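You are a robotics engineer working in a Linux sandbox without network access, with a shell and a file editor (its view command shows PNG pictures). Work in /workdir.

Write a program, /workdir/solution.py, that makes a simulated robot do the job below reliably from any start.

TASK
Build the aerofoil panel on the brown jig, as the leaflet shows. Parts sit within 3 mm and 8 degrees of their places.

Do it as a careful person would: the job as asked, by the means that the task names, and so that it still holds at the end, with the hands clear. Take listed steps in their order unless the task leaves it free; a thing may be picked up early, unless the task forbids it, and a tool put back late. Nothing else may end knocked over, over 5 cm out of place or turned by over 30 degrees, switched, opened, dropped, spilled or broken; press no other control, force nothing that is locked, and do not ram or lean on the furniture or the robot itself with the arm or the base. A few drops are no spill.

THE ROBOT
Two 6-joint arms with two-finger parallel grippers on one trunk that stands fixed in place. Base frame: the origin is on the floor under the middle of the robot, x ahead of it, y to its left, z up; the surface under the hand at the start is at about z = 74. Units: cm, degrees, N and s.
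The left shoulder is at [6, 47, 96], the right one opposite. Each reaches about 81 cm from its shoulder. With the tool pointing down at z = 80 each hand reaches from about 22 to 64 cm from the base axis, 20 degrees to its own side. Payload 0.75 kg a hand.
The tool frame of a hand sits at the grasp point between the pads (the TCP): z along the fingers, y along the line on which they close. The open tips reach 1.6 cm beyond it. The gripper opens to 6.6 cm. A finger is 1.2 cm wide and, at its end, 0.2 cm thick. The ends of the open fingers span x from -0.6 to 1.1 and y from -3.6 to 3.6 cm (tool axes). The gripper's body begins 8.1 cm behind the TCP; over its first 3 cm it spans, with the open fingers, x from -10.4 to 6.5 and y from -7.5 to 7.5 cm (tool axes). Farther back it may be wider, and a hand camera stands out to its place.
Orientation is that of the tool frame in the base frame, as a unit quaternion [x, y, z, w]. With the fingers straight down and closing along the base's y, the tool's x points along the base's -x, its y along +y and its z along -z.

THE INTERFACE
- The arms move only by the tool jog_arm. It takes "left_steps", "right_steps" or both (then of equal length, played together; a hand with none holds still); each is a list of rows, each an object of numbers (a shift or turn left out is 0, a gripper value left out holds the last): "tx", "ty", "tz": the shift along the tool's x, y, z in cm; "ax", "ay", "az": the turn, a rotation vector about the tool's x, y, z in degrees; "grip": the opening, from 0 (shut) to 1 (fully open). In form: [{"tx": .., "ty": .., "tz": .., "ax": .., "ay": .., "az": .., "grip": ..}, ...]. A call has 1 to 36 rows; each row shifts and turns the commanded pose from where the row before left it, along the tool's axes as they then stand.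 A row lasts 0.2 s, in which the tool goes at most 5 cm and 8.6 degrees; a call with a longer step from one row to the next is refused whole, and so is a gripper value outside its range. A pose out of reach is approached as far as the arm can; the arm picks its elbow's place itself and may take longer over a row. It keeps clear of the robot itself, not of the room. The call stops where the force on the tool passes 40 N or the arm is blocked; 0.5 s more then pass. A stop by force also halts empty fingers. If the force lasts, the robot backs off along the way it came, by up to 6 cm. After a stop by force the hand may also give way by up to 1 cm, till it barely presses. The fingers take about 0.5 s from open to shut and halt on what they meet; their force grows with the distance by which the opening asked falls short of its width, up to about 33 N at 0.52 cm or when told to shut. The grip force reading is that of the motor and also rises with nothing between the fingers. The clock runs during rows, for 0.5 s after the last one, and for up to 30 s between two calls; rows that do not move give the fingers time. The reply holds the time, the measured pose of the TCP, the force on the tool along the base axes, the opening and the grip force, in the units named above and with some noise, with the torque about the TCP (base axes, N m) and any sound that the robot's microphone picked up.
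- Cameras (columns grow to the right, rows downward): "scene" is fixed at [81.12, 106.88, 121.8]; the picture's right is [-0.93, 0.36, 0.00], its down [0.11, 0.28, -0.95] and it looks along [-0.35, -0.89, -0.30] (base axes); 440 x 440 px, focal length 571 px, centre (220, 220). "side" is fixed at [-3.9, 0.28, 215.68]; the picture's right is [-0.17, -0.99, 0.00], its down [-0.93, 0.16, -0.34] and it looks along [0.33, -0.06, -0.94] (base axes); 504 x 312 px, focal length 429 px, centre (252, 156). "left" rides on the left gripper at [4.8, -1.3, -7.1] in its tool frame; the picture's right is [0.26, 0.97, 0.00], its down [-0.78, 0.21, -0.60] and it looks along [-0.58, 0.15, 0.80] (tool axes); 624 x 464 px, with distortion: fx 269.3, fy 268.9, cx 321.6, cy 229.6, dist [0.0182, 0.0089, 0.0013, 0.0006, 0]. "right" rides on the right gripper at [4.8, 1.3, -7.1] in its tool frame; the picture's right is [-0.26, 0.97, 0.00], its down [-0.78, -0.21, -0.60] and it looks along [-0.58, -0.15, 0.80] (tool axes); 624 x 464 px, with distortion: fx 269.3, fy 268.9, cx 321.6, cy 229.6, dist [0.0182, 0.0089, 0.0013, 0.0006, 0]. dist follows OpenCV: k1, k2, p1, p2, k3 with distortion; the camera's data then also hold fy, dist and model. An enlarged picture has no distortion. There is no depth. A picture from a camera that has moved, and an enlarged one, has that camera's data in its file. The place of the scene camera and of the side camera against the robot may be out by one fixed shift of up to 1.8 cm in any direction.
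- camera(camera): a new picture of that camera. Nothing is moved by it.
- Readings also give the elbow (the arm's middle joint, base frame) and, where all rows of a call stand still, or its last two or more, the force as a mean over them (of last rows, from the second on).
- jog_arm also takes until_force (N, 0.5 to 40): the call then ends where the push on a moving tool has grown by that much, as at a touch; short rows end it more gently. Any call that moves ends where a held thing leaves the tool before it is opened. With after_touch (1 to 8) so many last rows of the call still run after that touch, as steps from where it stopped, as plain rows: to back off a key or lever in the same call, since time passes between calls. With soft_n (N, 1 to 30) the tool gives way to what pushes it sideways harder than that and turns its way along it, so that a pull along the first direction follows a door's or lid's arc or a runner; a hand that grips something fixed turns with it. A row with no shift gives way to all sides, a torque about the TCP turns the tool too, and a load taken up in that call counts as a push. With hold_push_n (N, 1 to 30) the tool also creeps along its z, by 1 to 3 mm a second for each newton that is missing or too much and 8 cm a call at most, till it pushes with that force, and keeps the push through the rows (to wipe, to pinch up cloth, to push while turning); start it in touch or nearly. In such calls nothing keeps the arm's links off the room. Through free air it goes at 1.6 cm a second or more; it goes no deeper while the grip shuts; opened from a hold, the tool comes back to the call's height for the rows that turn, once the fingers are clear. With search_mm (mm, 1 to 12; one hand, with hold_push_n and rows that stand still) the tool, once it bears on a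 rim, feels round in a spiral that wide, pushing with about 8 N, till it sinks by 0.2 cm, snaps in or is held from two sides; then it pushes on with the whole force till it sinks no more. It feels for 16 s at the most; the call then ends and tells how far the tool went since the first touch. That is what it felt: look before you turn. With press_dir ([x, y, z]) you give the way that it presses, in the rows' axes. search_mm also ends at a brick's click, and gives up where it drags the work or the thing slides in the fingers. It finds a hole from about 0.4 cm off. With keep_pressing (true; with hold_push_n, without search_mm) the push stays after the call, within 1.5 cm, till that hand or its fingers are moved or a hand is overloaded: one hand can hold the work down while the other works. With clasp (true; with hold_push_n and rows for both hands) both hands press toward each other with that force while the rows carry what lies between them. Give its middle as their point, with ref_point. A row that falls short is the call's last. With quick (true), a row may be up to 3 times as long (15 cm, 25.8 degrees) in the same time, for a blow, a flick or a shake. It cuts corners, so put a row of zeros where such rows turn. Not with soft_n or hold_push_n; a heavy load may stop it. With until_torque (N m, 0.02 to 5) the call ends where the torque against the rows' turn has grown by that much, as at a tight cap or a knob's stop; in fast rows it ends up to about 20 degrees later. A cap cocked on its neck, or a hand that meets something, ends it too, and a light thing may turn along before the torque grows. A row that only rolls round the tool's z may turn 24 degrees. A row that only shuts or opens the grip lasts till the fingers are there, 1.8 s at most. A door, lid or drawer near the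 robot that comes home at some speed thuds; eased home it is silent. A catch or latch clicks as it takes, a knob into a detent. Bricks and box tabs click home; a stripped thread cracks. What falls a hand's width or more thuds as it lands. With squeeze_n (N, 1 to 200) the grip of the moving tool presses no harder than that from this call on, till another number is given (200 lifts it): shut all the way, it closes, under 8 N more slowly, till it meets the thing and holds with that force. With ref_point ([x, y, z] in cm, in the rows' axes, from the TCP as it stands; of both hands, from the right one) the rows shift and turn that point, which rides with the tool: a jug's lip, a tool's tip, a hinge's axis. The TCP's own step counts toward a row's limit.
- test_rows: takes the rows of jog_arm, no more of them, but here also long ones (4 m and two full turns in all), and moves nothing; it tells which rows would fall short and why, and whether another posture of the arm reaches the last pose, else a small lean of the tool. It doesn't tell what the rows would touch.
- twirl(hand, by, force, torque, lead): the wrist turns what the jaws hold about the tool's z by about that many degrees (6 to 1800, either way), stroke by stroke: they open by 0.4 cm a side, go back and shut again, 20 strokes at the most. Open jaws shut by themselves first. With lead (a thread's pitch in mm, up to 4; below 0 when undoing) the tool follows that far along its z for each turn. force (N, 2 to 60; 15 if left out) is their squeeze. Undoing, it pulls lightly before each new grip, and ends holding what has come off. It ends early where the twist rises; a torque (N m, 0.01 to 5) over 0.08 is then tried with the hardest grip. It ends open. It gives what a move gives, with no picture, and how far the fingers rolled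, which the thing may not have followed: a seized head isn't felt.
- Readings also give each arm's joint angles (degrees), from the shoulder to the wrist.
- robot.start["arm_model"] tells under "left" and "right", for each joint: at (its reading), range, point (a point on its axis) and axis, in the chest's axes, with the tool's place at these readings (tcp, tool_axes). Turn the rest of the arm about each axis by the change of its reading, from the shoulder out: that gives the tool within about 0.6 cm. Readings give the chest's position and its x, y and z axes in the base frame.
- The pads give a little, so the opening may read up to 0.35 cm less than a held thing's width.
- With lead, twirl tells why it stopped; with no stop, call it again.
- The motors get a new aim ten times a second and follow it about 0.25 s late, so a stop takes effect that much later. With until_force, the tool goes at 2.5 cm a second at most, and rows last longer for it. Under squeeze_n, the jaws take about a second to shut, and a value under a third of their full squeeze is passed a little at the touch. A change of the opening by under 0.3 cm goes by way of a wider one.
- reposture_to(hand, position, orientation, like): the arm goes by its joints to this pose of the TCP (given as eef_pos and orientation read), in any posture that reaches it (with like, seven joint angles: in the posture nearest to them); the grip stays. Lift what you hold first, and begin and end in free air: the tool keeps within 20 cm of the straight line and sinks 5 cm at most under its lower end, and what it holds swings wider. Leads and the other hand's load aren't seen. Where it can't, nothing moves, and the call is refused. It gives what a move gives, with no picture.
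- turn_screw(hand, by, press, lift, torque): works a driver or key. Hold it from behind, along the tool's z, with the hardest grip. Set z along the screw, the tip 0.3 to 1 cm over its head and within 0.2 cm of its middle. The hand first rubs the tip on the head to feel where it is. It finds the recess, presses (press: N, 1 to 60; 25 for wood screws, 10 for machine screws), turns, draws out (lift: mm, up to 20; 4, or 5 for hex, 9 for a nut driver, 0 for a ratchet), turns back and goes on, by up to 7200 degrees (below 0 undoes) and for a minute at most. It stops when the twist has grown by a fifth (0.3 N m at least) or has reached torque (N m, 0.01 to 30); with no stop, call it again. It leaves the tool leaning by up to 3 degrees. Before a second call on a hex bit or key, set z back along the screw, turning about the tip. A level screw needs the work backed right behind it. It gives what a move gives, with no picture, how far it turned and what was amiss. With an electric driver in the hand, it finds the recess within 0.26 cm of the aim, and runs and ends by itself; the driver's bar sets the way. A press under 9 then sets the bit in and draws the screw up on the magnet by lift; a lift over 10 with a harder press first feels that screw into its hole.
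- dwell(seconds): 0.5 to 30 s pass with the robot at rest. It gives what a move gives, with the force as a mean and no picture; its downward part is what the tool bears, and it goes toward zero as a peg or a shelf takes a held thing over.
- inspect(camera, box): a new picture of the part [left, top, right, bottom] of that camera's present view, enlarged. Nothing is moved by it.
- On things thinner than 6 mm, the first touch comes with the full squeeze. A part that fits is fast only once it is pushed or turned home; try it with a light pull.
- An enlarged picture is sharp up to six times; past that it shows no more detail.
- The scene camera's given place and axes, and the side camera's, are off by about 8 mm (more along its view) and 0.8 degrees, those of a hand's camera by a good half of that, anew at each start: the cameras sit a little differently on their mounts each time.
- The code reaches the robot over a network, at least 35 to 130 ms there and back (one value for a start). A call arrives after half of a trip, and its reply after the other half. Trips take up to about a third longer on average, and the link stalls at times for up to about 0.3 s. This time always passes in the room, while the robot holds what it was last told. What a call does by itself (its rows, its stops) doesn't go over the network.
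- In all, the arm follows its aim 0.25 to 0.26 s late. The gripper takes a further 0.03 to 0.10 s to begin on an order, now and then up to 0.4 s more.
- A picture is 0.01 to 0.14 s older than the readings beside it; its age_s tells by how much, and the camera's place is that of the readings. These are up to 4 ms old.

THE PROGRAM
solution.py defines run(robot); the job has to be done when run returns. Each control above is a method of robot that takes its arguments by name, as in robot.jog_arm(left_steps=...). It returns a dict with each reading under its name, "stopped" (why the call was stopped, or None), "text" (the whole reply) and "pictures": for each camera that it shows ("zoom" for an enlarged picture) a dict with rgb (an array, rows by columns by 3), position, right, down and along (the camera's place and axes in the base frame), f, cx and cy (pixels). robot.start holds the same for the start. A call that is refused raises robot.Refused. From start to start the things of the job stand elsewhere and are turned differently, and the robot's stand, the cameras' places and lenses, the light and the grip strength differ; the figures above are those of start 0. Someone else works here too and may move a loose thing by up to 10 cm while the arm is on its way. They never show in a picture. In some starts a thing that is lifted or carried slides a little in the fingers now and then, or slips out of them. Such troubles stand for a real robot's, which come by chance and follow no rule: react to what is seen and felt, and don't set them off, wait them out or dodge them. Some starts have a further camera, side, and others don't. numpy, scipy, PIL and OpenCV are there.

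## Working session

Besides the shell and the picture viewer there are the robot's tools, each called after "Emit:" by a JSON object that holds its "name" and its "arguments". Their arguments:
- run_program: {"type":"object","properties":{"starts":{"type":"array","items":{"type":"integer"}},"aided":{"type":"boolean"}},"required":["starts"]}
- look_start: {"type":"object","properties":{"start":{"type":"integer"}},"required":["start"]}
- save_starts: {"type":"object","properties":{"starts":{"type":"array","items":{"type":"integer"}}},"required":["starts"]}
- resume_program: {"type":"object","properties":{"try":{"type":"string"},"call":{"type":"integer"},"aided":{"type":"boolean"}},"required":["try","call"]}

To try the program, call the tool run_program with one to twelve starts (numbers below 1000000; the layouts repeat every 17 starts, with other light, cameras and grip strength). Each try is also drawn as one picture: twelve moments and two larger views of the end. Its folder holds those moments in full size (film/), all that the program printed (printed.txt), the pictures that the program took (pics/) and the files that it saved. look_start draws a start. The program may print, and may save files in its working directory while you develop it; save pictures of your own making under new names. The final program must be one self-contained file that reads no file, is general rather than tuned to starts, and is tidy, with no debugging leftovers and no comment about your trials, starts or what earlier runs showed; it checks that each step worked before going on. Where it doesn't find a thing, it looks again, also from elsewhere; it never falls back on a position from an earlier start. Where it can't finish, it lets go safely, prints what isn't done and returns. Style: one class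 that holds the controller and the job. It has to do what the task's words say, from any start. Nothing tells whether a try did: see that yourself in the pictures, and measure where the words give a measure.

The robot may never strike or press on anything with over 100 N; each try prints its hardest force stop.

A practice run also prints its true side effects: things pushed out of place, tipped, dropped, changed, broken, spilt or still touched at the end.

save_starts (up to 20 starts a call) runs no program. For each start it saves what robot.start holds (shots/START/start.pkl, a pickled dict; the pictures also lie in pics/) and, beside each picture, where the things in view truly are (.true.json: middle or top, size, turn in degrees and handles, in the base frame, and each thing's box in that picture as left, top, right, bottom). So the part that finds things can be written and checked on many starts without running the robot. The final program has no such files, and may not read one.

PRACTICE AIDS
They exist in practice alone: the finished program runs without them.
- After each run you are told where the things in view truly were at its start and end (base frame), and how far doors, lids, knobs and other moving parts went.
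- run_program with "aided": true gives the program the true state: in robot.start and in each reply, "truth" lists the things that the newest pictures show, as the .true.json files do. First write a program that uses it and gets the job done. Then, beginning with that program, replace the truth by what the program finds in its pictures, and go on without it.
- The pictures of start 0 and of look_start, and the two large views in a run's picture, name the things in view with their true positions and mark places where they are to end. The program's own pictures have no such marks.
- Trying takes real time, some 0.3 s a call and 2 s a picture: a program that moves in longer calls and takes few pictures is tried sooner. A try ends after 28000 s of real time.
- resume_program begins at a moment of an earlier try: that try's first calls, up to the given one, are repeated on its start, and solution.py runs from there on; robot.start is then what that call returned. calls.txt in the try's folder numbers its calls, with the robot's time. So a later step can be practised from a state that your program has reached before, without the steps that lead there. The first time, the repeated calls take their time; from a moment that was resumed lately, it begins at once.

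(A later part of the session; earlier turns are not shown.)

View /workdir/tmp/m.png

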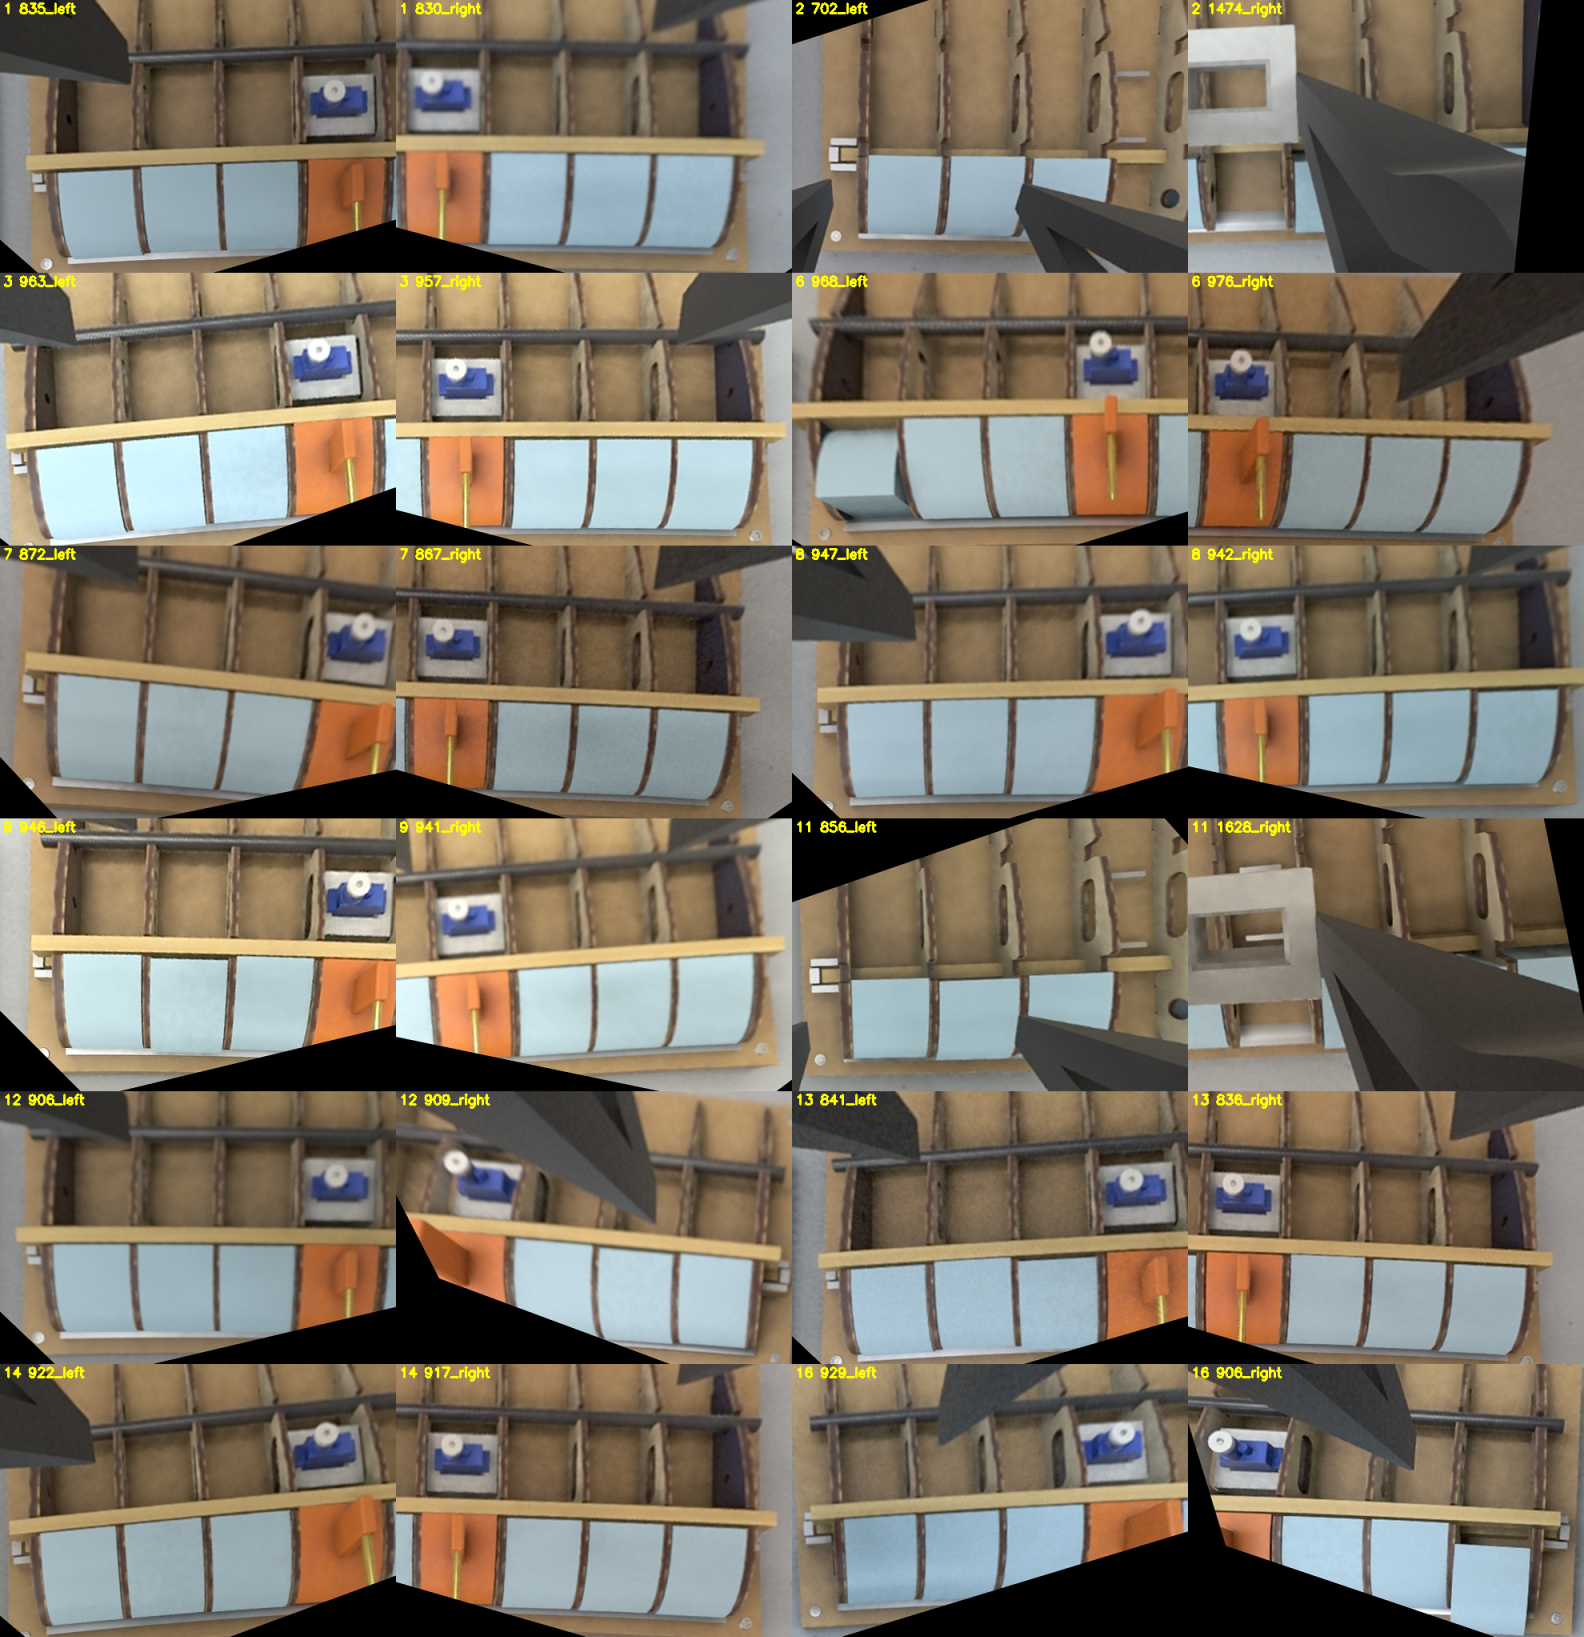

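Emit:
{"name": "run_program", "arguments": {"starts": [2,6,11,100,101,102,103,104,105,106,107,108]}}

```text
start 2: the program ran to its end; ended at 142 s after 96 calls; force stops 0; side effects: none; picture: runs/029_start2/film.png
truly, at the start (base frame, cm): plywood rib middle [58.0, 34.1, 76.3], turned -90.0 degrees; plywood rib middle [58.0, 31.5, 76.3], turned -90.0 degrees; end rib middle [58.0, 28.9, 76.3], turned -90.0 degrees; plywood rib middle [58.0, 26.3, 76.3], turned -90.0 degrees; plywood rib middle [58.0, 23.7, 76.3], turned -90.0 degrees; plywood rib middle [58.0, 21.1, 76.3], turned -90.0 degrees; end rib middle [58.0, 18.5, 76.3], turned -90.0 degrees; plywood rib middle [58.0, 15.9, 76.3], turned -90.0 degrees; spruce spar middle [39.1, -8.0, 75.6], turned -90.0 degrees; spruce spar middle [47.1, -8.5, 74.4], turned -91.0 degrees; carbon tube middle [42.2, -8.0, 75.6], turned -90.0 degrees; foam nose block middle [40.7, -38.4, 75.3], turned 92.0 degrees; foam nose block middle [64.8, -36.8, 75.3], turned 75.0 degrees; foam nose block middle [46.2, -45.0, 75.3], turned -103.0 degrees; foam nose block middle [68.5, -46.1, 75.3], turned -94.0 degrees; foam nose block middle [54.4, -42.7, 75.3], turned 21.0 degrees
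truly, at the end (base frame, cm): plywood rib middle [58.0, 34.1, 76.3], turned -90.0 degrees; plywood rib middle [58.0, 31.5, 76.3], turned -90.0 degrees; end rib middle [58.0, 28.9, 76.3], turned -90.0 degrees; plywood rib middle [58.0, 26.3, 76.3], turned -90.0 degrees; plywood rib middle [58.0, 23.7, 76.3], turned -90.0 degrees; plywood rib middle [58.0, 21.1, 76.3], turned -90.0 degrees; end rib middle [58.0, 18.5, 76.3], turned -90.0 degrees; plywood rib middle [58.0, 15.9, 76.3], turned -90.0 degrees; spruce spar middle [39.1, -8.0, 75.6], turned -90.0 degrees; spruce spar middle [56.0, -8.0, 76.2], turned -90.0 degrees; carbon tube middle [42.2, -8.0, 75.6], turned -90.0 degrees; foam nose block middle [40.7, -38.4, 75.3], turned 92.0 degrees; foam nose block middle [64.8, -36.8, 75.3], turned 75.0 degrees; foam nose block middle [46.2, -45.0, 75.3], turned -103.0 degrees; foam nose block middle [68.5, -46.1, 75.3], turned -94.0 degrees; foam nose block middle [54.4, -42.7, 75.3], turned 21.0 degrees
Traceback (most recent call last):
  File "solution.py", line 1788, in insert
    return self.settle(thing, seat, self.look_from(*[helper] * thing.kind.long, arm))
           ~~~~~~~~~~~^^^^^^^^^^^^^^^^^^^^^^^^^^^^^^^^^^^^^^^^^^^^^^^^^^^^^^^^^^^^^^^
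  File "solution.py", line 1856, in settle
    beside, over = self.measure_seat(views, thing, place)
                   ~~~~~~~~~~~~~~~~~^^^^^^^^^^^^^^^^^^^^^
  File "solution.py", line 1845, in measure_seat
    guesses = [*place @ thing.kind.twins] + [thing.place] * (max(self.misfit(thing, place)) > 0.5)
                                            ~~~~~~~~~~~~~~^~~~~~~~~~~~~~~~~~~~~~~~~~~~~~~~~~~~~~~~
TypeError: can't multiply sequence by non-int of type 'numpy.bool'
jig [58.8 -7.5]  s:60 cpu 13

start 6: the program ran to its end; ended at 158 s after 101 calls; force stops 0; side effects: none; picture: runs/029_start6/film.png
truly, at the start (base frame, cm): plywood rib middle [48.0, 34.1, 76.3], turned -90.0 degrees; plywood rib middle [48.0, 31.5, 76.3], turned -90.0 degrees; end rib middle [48.0, 28.9, 76.3], turned -90.0 degrees; plywood rib middle [48.0, 26.3, 76.3], turned -90.0 degrees; plywood rib middle [48.0, 23.7, 76.3], turned -90.0 degrees; plywood rib middle [48.0, 21.1, 76.3], turned -90.0 degrees; end rib middle [48.0, 18.5, 76.3], turned -90.0 degrees; plywood rib middle [48.0, 15.9, 76.3], turned -90.0 degrees; spruce spar middle [29.1, -8.0, 75.6], turned -90.0 degrees; spruce spar middle [37.9, -8.6, 74.4], turned -91.0 degrees; carbon tube middle [32.2, -8.0, 75.6], turned -90.0 degrees; foam nose block middle [33.8, -30.3, 75.3], turned 108.0 degrees; foam nose block middle [48.2, -34.0, 75.3], turned 1.0 degrees; foam nose block middle [40.7, -33.4, 75.3], turned 91.0 degrees; foam nose block middle [41.9, -40.3, 75.3], turned 7.0 degrees; foam nose block middle [58.6, -39.2, 75.3], turned 179.0 degrees
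truly, at the end (base frame, cm): plywood rib middle [48.0, 34.1, 76.3], turned -90.0 degrees; plywood rib middle [48.0, 31.5, 76.3], turned -90.0 degrees; end rib middle [48.0, 28.9, 76.3], turned -90.0 degrees; plywood rib middle [48.0, 26.3, 76.3], turned -90.0 degrees; plywood rib middle [48.0, 23.7, 76.3], turned -90.0 degrees; plywood rib middle [48.0, 21.1, 76.3], turned -90.0 degrees; end rib middle [48.0, 18.5, 76.3], turned -90.0 degrees; plywood rib middle [48.0, 15.9, 76.3], turned -90.0 degrees; spruce spar middle [46.0, -7.9, 76.2], turned 90.0 degrees; spruce spar middle [37.9, -8.6, 74.4], turned -91.0 degrees; carbon tube middle [32.2, -8.0, 75.6], turned -90.0 degrees; foam nose block middle [33.8, -30.3, 75.3], turned 108.0 degrees; foam nose block middle [48.2, -34.0, 75.3], turned 1.0 degrees; foam nose block middle [40.7, -33.4, 75.3], turned 91.0 degrees; foam nose block middle [41.9, -40.3, 75.3], turned 7.0 degrees; foam nose block middle [58.6, -39.2, 75.3], turned 179.0 degrees
Traceback (most recent call last):
  File "solution.py", line 1788, in insert
    return self.settle(thing, seat, self.look_from(*[helper] * thing.kind.long, arm))
           ~~~~~~~~~~~^^^^^^^^^^^^^^^^^^^^^^^^^^^^^^^^^^^^^^^^^^^^^^^^^^^^^^^^^^^^^^^
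  File "solution.py", line 1856, in settle
    beside, over = self.measure_seat(views, thing, place)
                   ~~~~~~~~~~~~~~~~~^^^^^^^^^^^^^^^^^^^^^
  File "solution.py", line 1845, in measure_seat
    guesses = [*place @ thing.kind.twins] + [thing.place] * (max(self.misfit(thing, place)) > 0.5)
                                            ~~~~~~~~~~~~~~^~~~~~~~~~~~~~~~~~~~~~~~~~~~~~~~~~~~~~~~
TypeError: can't multiply sequence by non-int of type 'numpy.bool'
jig [49.3 -8.0]  s:58 cpu 14

start 11: the program ran to its end; ended at 144 s after 93 calls; force stops 0; side effects: none; picture: runs/029_start11/film.png
truly, at the start (base frame, cm): plywood rib middle [48.0, 34.1, 76.3], turned -90.0 degrees; plywood rib middle [48.0, 31.5, 76.3], turned -90.0 degrees; end rib middle [48.0, 28.9, 76.3], turned -90.0 degrees; plywood rib middle [48.0, 26.3, 76.3], turned -90.0 degrees; plywood rib middle [48.0, 23.7, 76.3], turned -90.0 degrees; plywood rib middle [48.0, 21.1, 76.3], turned -90.0 degrees; end rib middle [48.0, 18.5, 76.3], turned -90.0 degrees; plywood rib middle [48.0, 15.9, 76.3], turned -90.0 degrees; spruce spar middle [25.5, -11.4, 74.4], turned -90.0 degrees; spruce spar middle [35.1, -8.0, 75.6], turned -90.0 degrees; carbon tube middle [32.2, -8.0, 75.6], turned -90.0 degrees; foam nose block middle [38.6, -53.1, 75.3], turned 3.0 degrees; foam nose block middle [69.1, -39.3, 75.3], turned 17.0 degrees; foam nose block middle [50.4, -52.1, 75.3], turned -120.0 degrees; foam nose block middle [44.1, -33.8, 75.3], turned 31.0 degrees; foam nose block middle [52.7, -35.0, 75.3], turned -104.0 degrees
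truly, at the end (base frame, cm): plywood rib middle [48.0, 34.1, 76.3], turned -90.0 degrees; plywood rib middle [48.0, 31.5, 76.3], turned -90.0 degrees; end rib middle [48.0, 28.9, 76.3], turned -90.0 degrees; plywood rib middle [48.0, 26.3, 76.3], turned -90.0 degrees; plywood rib middle [48.0, 23.7, 76.3], turned -90.0 degrees; plywood rib middle [48.0, 21.1, 76.3], turned -90.0 degrees; end rib middle [48.0, 18.5, 76.3], turned -90.0 degrees; plywood rib middle [48.0, 15.9, 76.3], turned -90.0 degrees; spruce spar middle [25.5, -11.4, 74.4], turned -90.0 degrees; spruce spar middle [46.0, -8.0, 76.2], turned -90.0 degrees; carbon tube middle [32.2, -8.0, 75.6], turned -90.0 degrees; foam nose block middle [38.6, -53.1, 75.3], turned 3.0 degrees; foam nose block middle [69.1, -39.3, 75.3], turned 17.0 degrees; foam nose block middle [50.4, -52.1, 75.3], turned -120.0 degrees; foam nose block middle [44.1, -33.8, 75.3], turned 31.0 degrees; foam nose block middle [52.7, -35.0, 75.3], turned -104.0 degrees
Traceback (most recent call last):
  File "solution.py", line 1788, in insert
    return self.settle(thing, seat, self.look_from(*[helper] * thing.kind.long, arm))
           ~~~~~~~~~~~^^^^^^^^^^^^^^^^^^^^^^^^^^^^^^^^^^^^^^^^^^^^^^^^^^^^^^^^^^^^^^^
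  File "solution.py", line 1856, in settle
    beside, over = self.measure_seat(views, thing, place)
                   ~~~~~~~~~~~~~~~~~^^^^^^^^^^^^^^^^^^^^^
  File "solution.py", line 1845, in measure_seat
    guesses = [*place @ thing.kind.twins] + [thing.place] * (max(self.misfit(thing, place)) > 0.5)
                                            ~~~~~~~~~~~~~~^~~~~~~~~~~~~~~~~~~~~~~~~~~~~~~~~~~~~~~~
TypeError: can't multiply sequence by non-int of type 'numpy.bool'
jig [49.4 -7.5]  s:58 cpu 15

start 100: the program ran to its end; ended at 148 s after 99 calls; force stops 0; side effects: none; picture: runs/029_start100/film.png
truly, at the start (base frame, cm): plywood rib middle [58.0, 34.1, 76.3], turned -90.0 degrees; plywood rib middle [58.0, 31.5, 76.3], turned -90.0 degrees; end rib middle [58.0, 28.9, 76.3], turned -90.0 degrees; plywood rib middle [58.0, 26.3, 76.3], turned -90.0 degrees; plywood rib middle [58.0, 23.7, 76.3], turned -90.0 degrees; plywood rib middle [58.0, 21.1, 76.3], turned -90.0 degrees; end rib middle [58.0, 18.5, 76.3], turned -90.0 degrees; plywood rib middle [58.0, 15.9, 76.3], turned -90.0 degrees; spruce spar middle [39.1, -8.0, 75.6], turned -90.0 degrees; spruce spar middle [45.1, -8.0, 75.6], turned -90.0 degrees; carbon tube middle [42.2, -8.0, 75.6], turned -90.0 degrees; foam nose block middle [49.1, -43.2, 75.3], turned 100.0 degrees; foam nose block middle [70.0, -31.6, 75.3], turned 56.0 degrees; foam nose block middle [71.2, -50.7, 75.3], turned -61.0 degrees; foam nose block middle [53.0, -34.1, 75.3], turned -147.0 degrees; foam nose block middle [40.2, -34.8, 75.3], turned 8.0 degrees
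truly, at the end (base frame, cm): plywood rib middle [58.0, 34.1, 76.3], turned -90.0 degrees; plywood rib middle [58.0, 31.5, 76.3], turned -90.0 degrees; end rib middle [58.0, 28.9, 76.3], turned -90.0 degrees; plywood rib middle [58.0, 26.3, 76.3], turned -90.0 degrees; plywood rib middle [58.0, 23.7, 76.3], turned -90.0 degrees; plywood rib middle [58.0, 21.1, 76.3], turned -90.0 degrees; end rib middle [58.0, 18.5, 76.3], turned -90.0 degrees; plywood rib middle [58.0, 15.9, 76.3], turned -90.0 degrees; spruce spar middle [56.0, -7.9, 76.2], turned -90.0 degrees; spruce spar middle [45.1, -8.0, 75.6], turned -90.0 degrees; carbon tube middle [42.2, -8.0, 75.6], turned -90.0 degrees; foam nose block middle [49.1, -43.2, 75.3], turned 100.0 degrees; foam nose block middle [70.0, -31.6, 75.3], turned 56.0 degrees; foam nose block middle [71.2, -50.7, 75.3], turned -61.0 degrees; foam nose block middle [53.0, -34.1, 75.3], turned -147.0 degrees; foam nose block middle [40.2, -34.8, 75.3], turned 8.0 degrees
Traceback (most recent call last):
  File "solution.py", line 1788, in insert
    return self.settle(thing, seat, self.look_from(*[helper] * thing.kind.long, arm))
           ~~~~~~~~~~~^^^^^^^^^^^^^^^^^^^^^^^^^^^^^^^^^^^^^^^^^^^^^^^^^^^^^^^^^^^^^^^
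  File "solution.py", line 1856, in settle
    beside, over = self.measure_seat(views, thing, place)
                   ~~~~~~~~~~~~~~~~~^^^^^^^^^^^^^^^^^^^^^
  File "solution.py", line 1845, in measure_seat
    guesses = [*place @ thing.kind.twins] + [thing.place] * (max(self.misfit(thing, place)) > 0.5)
                                            ~~~~~~~~~~~~~~^~~~~~~~~~~~~~~~~~~~~~~~~~~~~~~~~~~~~~~~
TypeError: can't multiply sequence by non-int of type 'numpy.bool'
jig [59.6 -7.9]  s:60 cpu 13

start 101: the program ran to its end; ended at 148 s after 97 calls; force stops 0; side effects: none; picture: runs/029_start101/film.png
truly, at the start (base frame, cm): plywood rib middle [48.0, 29.1, 76.3], turned -90.0 degrees; plywood rib middle [48.0, 26.5, 76.3], turned -90.0 degrees; end rib middle [48.0, 23.9, 76.3], turned -90.0 degrees; plywood rib middle [48.0, 21.3, 76.3], turned -90.0 degrees; plywood rib middle [48.0, 18.7, 76.3], turned -90.0 degrees; plywood rib middle [48.0, 16.1, 76.3], turned -90.0 degrees; end rib middle [48.0, 13.5, 76.3], turned -90.0 degrees; plywood rib middle [48.0, 10.9, 76.3], turned -90.0 degrees; spruce spar middle [26.9, -12.5, 74.4], turned -91.0 degrees; spruce spar middle [35.1, -13.0, 75.6], turned -90.0 degrees; carbon tube middle [32.2, -13.0, 75.6], turned -90.0 degrees; foam nose block middle [57.6, -52.2, 75.3], turned -102.0 degrees; foam nose block middle [37.1, -42.0, 75.3], turned 103.0 degrees; foam nose block middle [28.5, -46.0, 75.3], turned -74.0 degrees; foam nose block middle [62.5, -43.1, 75.3], turned -137.0 degrees; foam nose block middle [53.4, -62.4, 75.3], turned -35.0 degrees
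truly, at the end (base frame, cm): plywood rib middle [48.0, 29.1, 76.3], turned -90.0 degrees; plywood rib middle [48.0, 26.5, 76.3], turned -90.0 degrees; end rib middle [48.0, 23.9, 76.3], turned -90.0 degrees; plywood rib middle [48.0, 21.3, 76.3], turned -90.0 degrees; plywood rib middle [48.0, 18.7, 76.3], turned -90.0 degrees; plywood rib middle [48.0, 16.1, 76.3], turned -90.0 degrees; end rib middle [48.0, 13.5, 76.3], turned -90.0 degrees; plywood rib middle [48.0, 10.9, 76.3], turned -90.0 degrees; spruce spar middle [26.9, -12.5, 74.4], turned -91.0 degrees; spruce spar middle [46.0, -12.9, 76.2], turned -90.0 degrees; carbon tube middle [32.2, -13.0, 75.6], turned -90.0 degrees; foam nose block middle [57.6, -52.2, 75.3], turned -102.0 degrees; foam nose block middle [37.1, -42.0, 75.3], turned 103.0 degrees; foam nose block middle [28.5, -46.0, 75.3], turned -74.0 degrees; foam nose block middle [62.5, -43.1, 75.3], turned -137.0 degrees; foam nose block middle [53.4, -62.4, 75.3], turned -35.0 degrees
Traceback (most recent call last):
  File "solution.py", line 1788, in insert
    return self.settle(thing, seat, self.look_from(*[helper] * thing.kind.long, arm))
           ~~~~~~~~~~~^^^^^^^^^^^^^^^^^^^^^^^^^^^^^^^^^^^^^^^^^^^^^^^^^^^^^^^^^^^^^^^
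  File "solution.py", line 1856, in settle
    beside, over = self.measure_seat(views, thing, place)
                   ~~~~~~~~~~~~~~~~~^^^^^^^^^^^^^^^^^^^^^
  File "solution.py", line 1845, in measure_seat
    guesses = [*place @ thing.kind.twins] + [thing.place] * (max(self.misfit(thing, place)) > 0.5)
                                            ~~~~~~~~~~~~~~^~~~~~~~~~~~~~~~~~~~~~~~~~~~~~~~~~~~~~~~
TypeError: can't multiply sequence by non-int of type 'numpy.bool'
jig [49.6 -12.5]  s:58 cpu 14

start 102: the program ran to its end; ended at 160 s after 97 calls; force stops 0; side effects: none; picture: runs/029_start102/film.png
truly, at the start (base frame, cm): plywood rib middle [48.0, 34.1, 76.3], turned -90.0 degrees; plywood rib middle [48.0, 31.5, 76.3], turned -90.0 degrees; end rib middle [48.0, 28.9, 76.3], turned -90.0 degrees; plywood rib middle [48.0, 26.3, 76.3], turned -90.0 degrees; plywood rib middle [48.0, 23.7, 76.3], turned -90.0 degrees; plywood rib middle [48.0, 21.1, 76.3], turned -90.0 degrees; end rib middle [48.0, 18.5, 76.3], turned -90.0 degrees; plywood rib middle [48.0, 15.9, 76.3], turned -90.0 degrees; spruce spar middle [26.0, -8.5, 74.4], turned -88.0 degrees; spruce spar middle [35.1, -8.0, 75.6], turned -90.0 degrees; carbon tube middle [32.2, -8.0, 75.6], turned -90.0 degrees; foam nose block middle [58.3, -56.4, 75.3], turned -106.0 degrees; foam nose block middle [71.0, -41.4, 75.3], turned 154.0 degrees; foam nose block middle [33.4, -57.6, 75.3], turned 123.0 degrees; foam nose block middle [57.2, -36.3, 75.3], turned 99.0 degrees; foam nose block middle [42.7, -57.1, 75.3], turned 92.0 degrees
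truly, at the end (base frame, cm): plywood rib middle [48.0, 34.1, 76.3], turned -90.0 degrees; plywood rib middle [48.0, 31.5, 76.3], turned -90.0 degrees; end rib middle [48.0, 28.9, 76.3], turned -90.0 degrees; plywood rib middle [48.0, 26.3, 76.3], turned -90.0 degrees; plywood rib middle [48.0, 23.7, 76.3], turned -90.0 degrees; plywood rib middle [48.0, 21.1, 76.3], turned -90.0 degrees; end rib middle [48.0, 18.5, 76.3], turned -90.0 degrees; plywood rib middle [48.0, 15.9, 76.3], turned -90.0 degrees; spruce spar middle [26.0, -8.5, 74.4], turned -88.0 degrees; spruce spar middle [46.0, -7.9, 76.2], turned 90.0 degrees; carbon tube middle [32.2, -8.0, 75.6], turned -90.0 degrees; foam nose block middle [58.3, -56.4, 75.3], turned -106.0 degrees; foam nose block middle [71.0, -41.4, 75.3], turned 154.0 degrees; foam nose block middle [33.4, -57.6, 75.3], turned 123.0 degrees; foam nose block middle [57.2, -36.3, 75.3], turned 99.0 degrees; foam nose block middle [42.7, -57.1, 75.3], turned 92.0 degrees
Traceback (most recent call last):
  File "solution.py", line 1788, in insert
    return self.settle(thing, seat, self.look_from(*[helper] * thing.kind.long, arm))
           ~~~~~~~~~~~^^^^^^^^^^^^^^^^^^^^^^^^^^^^^^^^^^^^^^^^^^^^^^^^^^^^^^^^^^^^^^^
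  File "solution.py", line 1856, in settle
    beside, over = self.measure_seat(views, thing, place)
                   ~~~~~~~~~~~~~~~~~^^^^^^^^^^^^^^^^^^^^^
  File "solution.py", line 1845, in measure_seat
    guesses = [*place @ thing.kind.twins] + [thing.place] * (max(self.misfit(thing, place)) > 0.5)
                                            ~~~~~~~~~~~~~~^~~~~~~~~~~~~~~~~~~~~~~~~~~~~~~~~~~~~~~~
TypeError: can't multiply sequence by non-int of type 'numpy.bool'
jig [49.8 -7.9]  s:58 cpu 13

start 103: the program ran to its end; ended at 144 s after 95 calls; force stops 0; side effects: none; picture: runs/029_start103/film.png
truly, at the start (base frame, cm): plywood rib middle [48.0, 34.1, 76.3], turned -90.0 degrees; plywood rib middle [48.0, 31.5, 76.3], turned -90.0 degrees; end rib middle [48.0, 28.9, 76.3], turned -90.0 degrees; plywood rib middle [48.0, 26.3, 76.3], turned -90.0 degrees; plywood rib middle [48.0, 23.7, 76.3], turned -90.0 degrees; plywood rib middle [48.0, 21.1, 76.3], turned -90.0 degrees; end rib middle [48.0, 18.5, 76.3], turned -90.0 degrees; plywood rib middle [48.0, 15.9, 76.3], turned -90.0 degrees; spruce spar middle [26.6, -11.5, 74.4], turned -90.0 degrees; spruce spar middle [37.1, -3.7, 75.1], turned -93.0 degrees; carbon tube middle [32.2, -8.0, 75.6], turned -90.0 degrees; foam nose block middle [59.4, -41.7, 75.3], turned 14.0 degrees; foam nose block middle [51.4, -33.9, 75.3], turned 23.0 degrees; foam nose block middle [50.3, -50.4, 75.3], turned -97.0 degrees; foam nose block middle [33.4, -30.3, 75.3], turned 157.0 degrees; foam nose block middle [49.2, -43.1, 75.3], turned -142.0 degrees
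truly, at the end (base frame, cm): plywood rib middle [48.0, 34.1, 76.3], turned -90.0 degrees; plywood rib middle [48.0, 31.5, 76.3], turned -90.0 degrees; end rib middle [48.0, 28.9, 76.3], turned -90.0 degrees; plywood rib middle [48.0, 26.3, 76.3], turned -90.0 degrees; plywood rib middle [48.0, 23.7, 76.3], turned -90.0 degrees; plywood rib middle [48.0, 21.1, 76.3], turned -90.0 degrees; end rib middle [48.0, 18.5, 76.3], turned -90.0 degrees; plywood rib middle [48.0, 15.9, 76.3], turned -90.0 degrees; spruce spar middle [26.6, -11.5, 74.4], turned -90.0 degrees; spruce spar middle [46.0, -8.0, 76.2], turned -90.0 degrees; carbon tube middle [32.2, -8.0, 75.6], turned -90.0 degrees; foam nose block middle [59.4, -41.7, 75.3], turned 14.0 degrees; foam nose block middle [51.4, -33.9, 75.3], turned 23.0 degrees; foam nose block middle [50.3, -50.4, 75.3], turned -97.0 degrees; foam nose block middle [33.4, -30.3, 75.3], turned 157.0 degrees; foam nose block middle [49.2, -43.1, 75.3], turned -142.0 degrees
Traceback (most recent call last):
  File "solution.py", line 1788, in insert
    return self.settle(thing, seat, self.look_from(*[helper] * thing.kind.long, arm))
           ~~~~~~~~~~~^^^^^^^^^^^^^^^^^^^^^^^^^^^^^^^^^^^^^^^^^^^^^^^^^^^^^^^^^^^^^^^
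  File "solution.py", line 1856, in settle
    beside, over = self.measure_seat(views, thing, place)
                   ~~~~~~~~~~~~~~~~~^^^^^^^^^^^^^^^^^^^^^
  File "solution.py", line 1845, in measure_seat
    guesses = [*place @ thing.kind.twins] + [thing.place] * (max(self.misfit(thing, place)) > 0.5)
                                            ~~~~~~~~~~~~~~^~~~~~~~~~~~~~~~~~~~~~~~~~~~~~~~~~~~~~~~
TypeError: can't multiply sequence by non-int of type 'numpy.bool'
jig [48.9 -7.9]  s:58 cpu 14

start 104: the program ran to its end; ended at 184 s after 114 calls; force stops 0; side effects: none; picture: runs/029_start104/film.png
truly, at the start (base frame, cm): plywood rib middle [58.0, 34.1, 76.3], turned -90.0 degrees; plywood rib middle [58.0, 31.5, 76.3], turned -90.0 degrees; end rib middle [58.0, 28.9, 76.3], turned -90.0 degrees; plywood rib middle [58.0, 26.3, 76.3], turned -90.0 degrees; plywood rib middle [58.0, 23.7, 76.3], turned -90.0 degrees; plywood rib middle [58.0, 21.1, 76.3], turned -90.0 degrees; end rib middle [58.0, 18.5, 76.3], turned -90.0 degrees; plywood rib middle [58.0, 15.9, 76.3], turned -90.0 degrees; spruce spar middle [39.1, -8.0, 75.6], turned -90.0 degrees; spruce spar middle [47.1, -8.5, 74.4], turned -91.0 degrees; carbon tube middle [42.2, -8.0, 75.6], turned -90.0 degrees; foam nose block middle [40.7, -38.4, 75.3], turned 92.0 degrees; foam nose block middle [64.8, -36.8, 75.3], turned 75.0 degrees; foam nose block middle [46.2, -45.0, 75.3], turned -103.0 degrees; foam nose block middle [68.5, -46.1, 75.3], turned -94.0 degrees; foam nose block middle [54.4, -42.7, 75.3], turned 21.0 degrees
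truly, at the end (base frame, cm): plywood rib middle [58.0, 34.1, 76.3], turned -90.0 degrees; plywood rib middle [58.0, 31.5, 76.3], turned -90.0 degrees; end rib middle [58.0, 28.9, 76.3], turned -90.0 degrees; plywood rib middle [58.0, 26.3, 76.3], turned -90.0 degrees; plywood rib middle [58.0, 23.7, 76.3], turned -90.0 degrees; plywood rib middle [58.0, 21.1, 76.3], turned -90.0 degrees; end rib middle [58.0, 18.5, 76.3], turned -90.0 degrees; plywood rib middle [58.0, 15.9, 76.3], turned -90.0 degrees; spruce spar middle [56.0, -8.0, 76.2], turned -90.0 degrees; spruce spar middle [47.1, -8.5, 74.4], turned -91.0 degrees; carbon tube middle [42.2, -8.0, 75.6], turned -90.0 degrees; foam nose block middle [40.7, -38.4, 75.3], turned 92.0 degrees; foam nose block middle [64.8, -36.8, 75.3], turned 75.0 degrees; foam nose block middle [46.2, -45.0, 75.3], turned -103.0 degrees; foam nose block middle [68.5, -46.1, 75.3], turned -94.0 degrees; foam nose block middle [54.4, -42.7, 75.3], turned 21.0 degrees
Traceback (most recent call last):
  File "solution.py", line 1788, in insert
    return self.settle(thing, seat, self.look_from(*[helper] * thing.kind.long, arm))
           ~~~~~~~~~~~^^^^^^^^^^^^^^^^^^^^^^^^^^^^^^^^^^^^^^^^^^^^^^^^^^^^^^^^^^^^^^^
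  File "solution.py", line 1856, in settle
    beside, over = self.measure_seat(views, thing, place)
                   ~~~~~~~~~~~~~~~~~^^^^^^^^^^^^^^^^^^^^^
  File "solution.py", line 1845, in measure_seat
    guesses = [*place @ thing.kind.twins] + [thing.place] * (max(self.misfit(thing, place)) > 0.5)
                                            ~~~~~~~~~~~~~~^~~~~~~~~~~~~~~~~~~~~~~~~~~~~~~~~~~~~~~~
TypeError: can't multiply sequence by non-int of type 'numpy.bool'
jig [58.8 -7.5]  s:60 cpu 17

start 105: the program ran to its end; ended at 156 s after 98 calls; force stops 0; side effects: none; picture: runs/029_start105/film.png
truly, at the start (base frame, cm): plywood rib middle [53.0, 34.1, 76.3], turned -90.0 degrees; plywood rib middle [53.0, 31.5, 76.3], turned -90.0 degrees; end rib middle [53.0, 28.9, 76.3], turned -90.0 degrees; plywood rib middle [53.0, 26.3, 76.3], turned -90.0 degrees; plywood rib middle [53.0, 23.7, 76.3], turned -90.0 degrees; plywood rib middle [53.0, 21.1, 76.3], turned -90.0 degrees; end rib middle [53.0, 18.5, 76.3], turned -90.0 degrees; plywood rib middle [53.0, 15.9, 76.3], turned -90.0 degrees; spruce spar middle [34.1, -8.0, 75.6], turned -90.0 degrees; spruce spar middle [40.1, -8.0, 75.6], turned -90.0 degrees; carbon tube middle [37.2, -8.0, 75.6], turned -90.0 degrees; foam nose block middle [37.8, -54.3, 75.3], turned -110.0 degrees; foam nose block middle [65.3, -48.1, 75.3], turned 8.0 degrees; foam nose block middle [71.2, -41.3, 75.3], turned 74.0 degrees; foam nose block middle [38.9, -32.4, 75.3], turned -36.0 degrees; foam nose block middle [50.8, -31.0, 75.3], turned 15.0 degrees
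truly, at the end (base frame, cm): plywood rib middle [53.0, 34.1, 76.3], turned -90.0 degrees; plywood rib middle [53.0, 31.5, 76.3], turned -90.0 degrees; end rib middle [53.0, 28.9, 76.3], turned -90.0 degrees; plywood rib middle [53.0, 26.3, 76.3], turned -90.0 degrees; plywood rib middle [53.0, 23.7, 76.3], turned -90.0 degrees; plywood rib middle [53.0, 21.1, 76.3], turned -90.0 degrees; end rib middle [53.0, 18.5, 76.3], turned -90.0 degrees; plywood rib middle [53.0, 15.9, 76.3], turned -90.0 degrees; spruce spar middle [51.0, -7.9, 76.2], turned 90.0 degrees; spruce spar middle [40.1, -8.0, 75.6], turned -90.0 degrees; carbon tube middle [37.2, -8.0, 75.6], turned -90.0 degrees; foam nose block middle [37.8, -54.3, 75.3], turned -110.0 degrees; foam nose block middle [65.3, -48.1, 75.3], turned 8.0 degrees; foam nose block middle [71.2, -41.3, 75.3], turned 74.0 degrees; foam nose block middle [38.9, -32.4, 75.3], turned -36.0 degrees; foam nose block middle [50.8, -31.0, 75.3], turned 15.0 degrees
Traceback (most recent call last):
  File "solution.py", line 1788, in insert
    return self.settle(thing, seat, self.look_from(*[helper] * thing.kind.long, arm))
           ~~~~~~~~~~~^^^^^^^^^^^^^^^^^^^^^^^^^^^^^^^^^^^^^^^^^^^^^^^^^^^^^^^^^^^^^^^
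  File "solution.py", line 1856, in settle
    beside, over = self.measure_seat(views, thing, place)
                   ~~~~~~~~~~~~~~~~~^^^^^^^^^^^^^^^^^^^^^
  File "solution.py", line 1845, in measure_seat
    guesses = [*place @ thing.kind.twins] + [thing.place] * (max(self.misfit(thing, place)) > 0.5)
                                            ~~~~~~~~~~~~~~^~~~~~~~~~~~~~~~~~~~~~~~~~~~~~~~~~~~~~~~
TypeError: can't multiply sequence by non-int of type 'numpy.bool'
jig [54.5 -8.0]  s:58 cpu 14

start 106: the program ran to its end; ended at 154 s after 99 calls; force stops 0; side effects: none; picture: runs/029_start106/film.png
truly, at the start (base frame, cm): plywood rib middle [48.0, 29.1, 76.3], turned -90.0 degrees; plywood rib middle [48.0, 26.5, 76.3], turned -90.0 degrees; end rib middle [48.0, 23.9, 76.3], turned -90.0 degrees; plywood rib middle [48.0, 21.3, 76.3], turned -90.0 degrees; plywood rib middle [48.0, 18.7, 76.3], turned -90.0 degrees; plywood rib middle [48.0, 16.1, 76.3], turned -90.0 degrees; end rib middle [48.0, 13.5, 76.3], turned -90.0 degrees; plywood rib middle [48.0, 10.9, 76.3], turned -90.0 degrees; spruce spar middle [26.6, -12.8, 74.4], turned -90.0 degrees; spruce spar middle [35.1, -13.0, 75.6], turned -90.0 degrees; carbon tube middle [32.2, -13.0, 75.6], turned -90.0 degrees; foam nose block middle [38.3, -37.6, 75.3], turned -64.0 degrees; foam nose block middle [47.6, -39.5, 75.3], turned -142.0 degrees; foam nose block middle [53.9, -49.3, 75.3], turned -145.0 degrees; foam nose block middle [61.5, -35.7, 75.3], turned 69.0 degrees; foam nose block middle [67.4, -49.1, 75.3], turned -56.0 degrees
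truly, at the end (base frame, cm): plywood rib middle [48.0, 29.1, 76.3], turned -90.0 degrees; plywood rib middle [48.0, 26.5, 76.3], turned -90.0 degrees; end rib middle [48.0, 23.9, 76.3], turned -90.0 degrees; plywood rib middle [48.0, 21.3, 76.3], turned -90.0 degrees; plywood rib middle [48.0, 18.7, 76.3], turned -90.0 degrees; plywood rib middle [48.0, 16.1, 76.3], turned -90.0 degrees; end rib middle [48.0, 13.5, 76.3], turned -90.0 degrees; plywood rib middle [48.0, 10.9, 76.3], turned -90.0 degrees; spruce spar middle [26.6, -12.8, 74.4], turned -90.0 degrees; spruce spar middle [46.0, -13.0, 76.2], turned -90.0 degrees; carbon tube middle [32.2, -13.0, 75.6], turned -90.0 degrees; foam nose block middle [38.3, -37.6, 75.3], turned -64.0 degrees; foam nose block middle [47.6, -39.5, 75.3], turned -142.0 degrees; foam nose block middle [53.9, -49.3, 75.3], turned -145.0 degrees; foam nose block middle [61.5, -35.7, 75.3], turned 69.0 degrees; foam nose block middle [67.4, -49.1, 75.3], turned -56.0 degrees
Traceback (most recent call last):
  File "solution.py", line 1788, in insert
    return self.settle(thing, seat, self.look_from(*[helper] * thing.kind.long, arm))
           ~~~~~~~~~~~^^^^^^^^^^^^^^^^^^^^^^^^^^^^^^^^^^^^^^^^^^^^^^^^^^^^^^^^^^^^^^^
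  File "solution.py", line 1856, in settle
    beside, over = self.measure_seat(views, thing, place)
                   ~~~~~~~~~~~~~~~~~^^^^^^^^^^^^^^^^^^^^^
  File "solution.py", line 1845, in measure_seat
    guesses = [*place @ thing.kind.twins] + [thing.place] * (max(self.misfit(thing, place)) > 0.5)
                                            ~~~~~~~~~~~~~~^~~~~~~~~~~~~~~~~~~~~~~~~~~~~~~~~~~~~~~~
TypeError: can't multiply sequence by non-int of type 'numpy.bool'
jig [49.5 -12.8]  s:58 cpu 13

start 107: the program ran to its end; ended at 155 s after 102 calls; force stops 0; side effects: none; picture: runs/029_start107/film.png
truly, at the start (base frame, cm): plywood rib middle [48.0, 34.1, 76.3], turned -90.0 degrees; plywood rib middle [48.0, 31.5, 76.3], turned -90.0 degrees; end rib middle [48.0, 28.9, 76.3], turned -90.0 degrees; plywood rib middle [48.0, 26.3, 76.3], turned -90.0 degrees; plywood rib middle [48.0, 23.7, 76.3], turned -90.0 degrees; plywood rib middle [48.0, 21.1, 76.3], turned -90.0 degrees; end rib middle [48.0, 18.5, 76.3], turned -90.0 degrees; plywood rib middle [48.0, 15.9, 76.3], turned -90.0 degrees; spruce spar middle [28.4, -8.0, 75.6], turned -94.0 degrees; spruce spar middle [37.6, -7.8, 74.4], turned -89.0 degrees; carbon tube middle [32.2, -8.0, 75.6], turned -90.0 degrees; foam nose block middle [45.7, -55.2, 75.3], turned 90.0 degrees; foam nose block middle [68.0, -40.4, 75.3], turned -135.0 degrees; foam nose block middle [61.7, -52.9, 75.3], turned 105.0 degrees; foam nose block middle [57.1, -41.9, 75.3], turned 7.0 degrees; foam nose block middle [34.3, -57.7, 75.3], turned -83.0 degrees
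truly, at the end (base frame, cm): plywood rib middle [48.0, 34.1, 76.3], turned -90.0 degrees; plywood rib middle [48.0, 31.5, 76.3], turned -90.0 degrees; end rib middle [48.0, 28.9, 76.3], turned -90.0 degrees; plywood rib middle [48.0, 26.3, 76.3], turned -90.0 degrees; plywood rib middle [48.0, 23.7, 76.3], turned -90.0 degrees; plywood rib middle [48.0, 21.1, 76.3], turned -90.0 degrees; end rib middle [48.0, 18.5, 76.3], turned -90.0 degrees; plywood rib middle [48.0, 15.9, 76.3], turned -90.0 degrees; spruce spar middle [46.0, -8.0, 76.2], turned -90.0 degrees; spruce spar middle [37.6, -7.8, 74.4], turned -89.0 degrees; carbon tube middle [32.2, -8.0, 75.6], turned -90.0 degrees; foam nose block middle [45.7, -55.2, 75.3], turned 90.0 degrees; foam nose block middle [68.0, -40.4, 75.3], turned -135.0 degrees; foam nose block middle [61.7, -52.9, 75.3], turned 105.0 degrees; foam nose block middle [57.1, -41.9, 75.3], turned 7.0 degrees; foam nose block middle [34.3, -57.7, 75.3], turned -83.0 degrees
Traceback (most recent call last):
  File "solution.py", line 1788, in insert
    return self.settle(thing, seat, self.look_from(*[helper] * thing.kind.long, arm))
           ~~~~~~~~~~~^^^^^^^^^^^^^^^^^^^^^^^^^^^^^^^^^^^^^^^^^^^^^^^^^^^^^^^^^^^^^^^
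  File "solution.py", line 1856, in settle
    beside, over = self.measure_seat(views, thing, place)
                   ~~~~~~~~~~~~~~~~~^^^^^^^^^^^^^^^^^^^^^
  File "solution.py", line 1845, in measure_seat
    guesses = [*place @ thing.kind.twins] + [thing.place] * (max(self.misfit(thing, place)) > 0.5)
                                            ~~~~~~~~~~~~~~^~~~~~~~~~~~~~~~~~~~~~~~~~~~~~~~~~~~~~~~
TypeError: can't multiply sequence by non-int of type 'numpy.bool'
jig [49.3 -7.9]  s:58 cpu 15

start 108: the program ran to its end; ended at 155 s after 92 calls; force stops 0; side effects: none; picture: runs/029_start108/film.png
truly, at the start (base frame, cm): plywood rib middle [48.0, 34.1, 76.3], turned -90.0 degrees; plywood rib middle [48.0, 31.5, 76.3], turned -90.0 degrees; end rib middle [48.0, 28.9, 76.3], turned -90.0 degrees; plywood rib middle [48.0, 26.3, 76.3], turned -90.0 degrees; plywood rib middle [48.0, 23.7, 76.3], turned -90.0 degrees; plywood rib middle [48.0, 21.1, 76.3], turned -90.0 degrees; end rib middle [48.0, 18.5, 76.3], turned -90.0 degrees; plywood rib middle [48.0, 15.9, 76.3], turned -90.0 degrees; spruce spar middle [29.1, -8.0, 75.6], turned -90.0 degrees; spruce spar middle [37.9, -8.6, 74.4], turned -91.0 degrees; carbon tube middle [32.2, -8.0, 75.6], turned -90.0 degrees; foam nose block middle [33.8, -30.3, 75.3], turned 108.0 degrees; foam nose block middle [48.2, -34.0, 75.3], turned 1.0 degrees; foam nose block middle [40.7, -33.4, 75.3], turned 91.0 degrees; foam nose block middle [41.9, -40.3, 75.3], turned 7.0 degrees; foam nose block middle [58.6, -39.2, 75.3], turned 179.0 degrees
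truly, at the end (base frame, cm): plywood rib middle [48.0, 34.1, 76.3], turned -90.0 degrees; plywood rib middle [48.0, 31.5, 76.3], turned -90.0 degrees; end rib middle [48.0, 28.9, 76.3], turned -90.0 degrees; plywood rib middle [48.0, 26.3, 76.3], turned -90.0 degrees; plywood rib middle [48.0, 23.7, 76.3], turned -90.0 degrees; plywood rib middle [48.0, 21.1, 76.3], turned -90.0 degrees; end rib middle [48.0, 18.5, 76.3], turned -90.0 degrees; plywood rib middle [48.0, 15.9, 76.3], turned -90.0 degrees; spruce spar middle [46.0, -7.9, 76.2], turned 90.0 degrees; spruce spar middle [37.9, -8.6, 74.4], turned -91.0 degrees; carbon tube middle [32.2, -8.0, 75.6], turned -90.0 degrees; foam nose block middle [33.8, -30.3, 75.3], turned 108.0 degrees; foam nose block middle [48.2, -34.0, 75.3], turned 1.0 degrees; foam nose block middle [40.7, -33.4, 75.3], turned 91.0 degrees; foam nose block middle [41.9, -40.3, 75.3], turned 7.0 degrees; foam nose block middle [58.6, -39.2, 75.3], turned 179.0 degrees
Traceback (most recent call last):
  File "solution.py", line 1788, in insert
    return self.settle(thing, seat, self.look_from(*[helper] * thing.kind.long, arm))
           ~~~~~~~~~~~^^^^^^^^^^^^^^^^^^^^^^^^^^^^^^^^^^^^^^^^^^^^^^^^^^^^^^^^^^^^^^^
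  File "solution.py", line 1856, in settle
    beside, over = self.measure_seat(views, thing, place)
                   ~~~~~~~~~~~~~~~~~^^^^^^^^^^^^^^^^^^^^^
  File "solution.py", line 1845, in measure_seat
    guesses = [*place @ thing.kind.twins] + [thing.place] * (max(self.misfit(thing, place)) > 0.5)
                                            ~~~~~~~~~~~~~~^~~~~~~~~~~~~~~~~~~~~~~~~~~~~~~~~~~~~~~~
TypeError: can't multiply sequence by non-int of type 'numpy.bool'
jig [49.4 -8.0]  s:58 cpu 13
```

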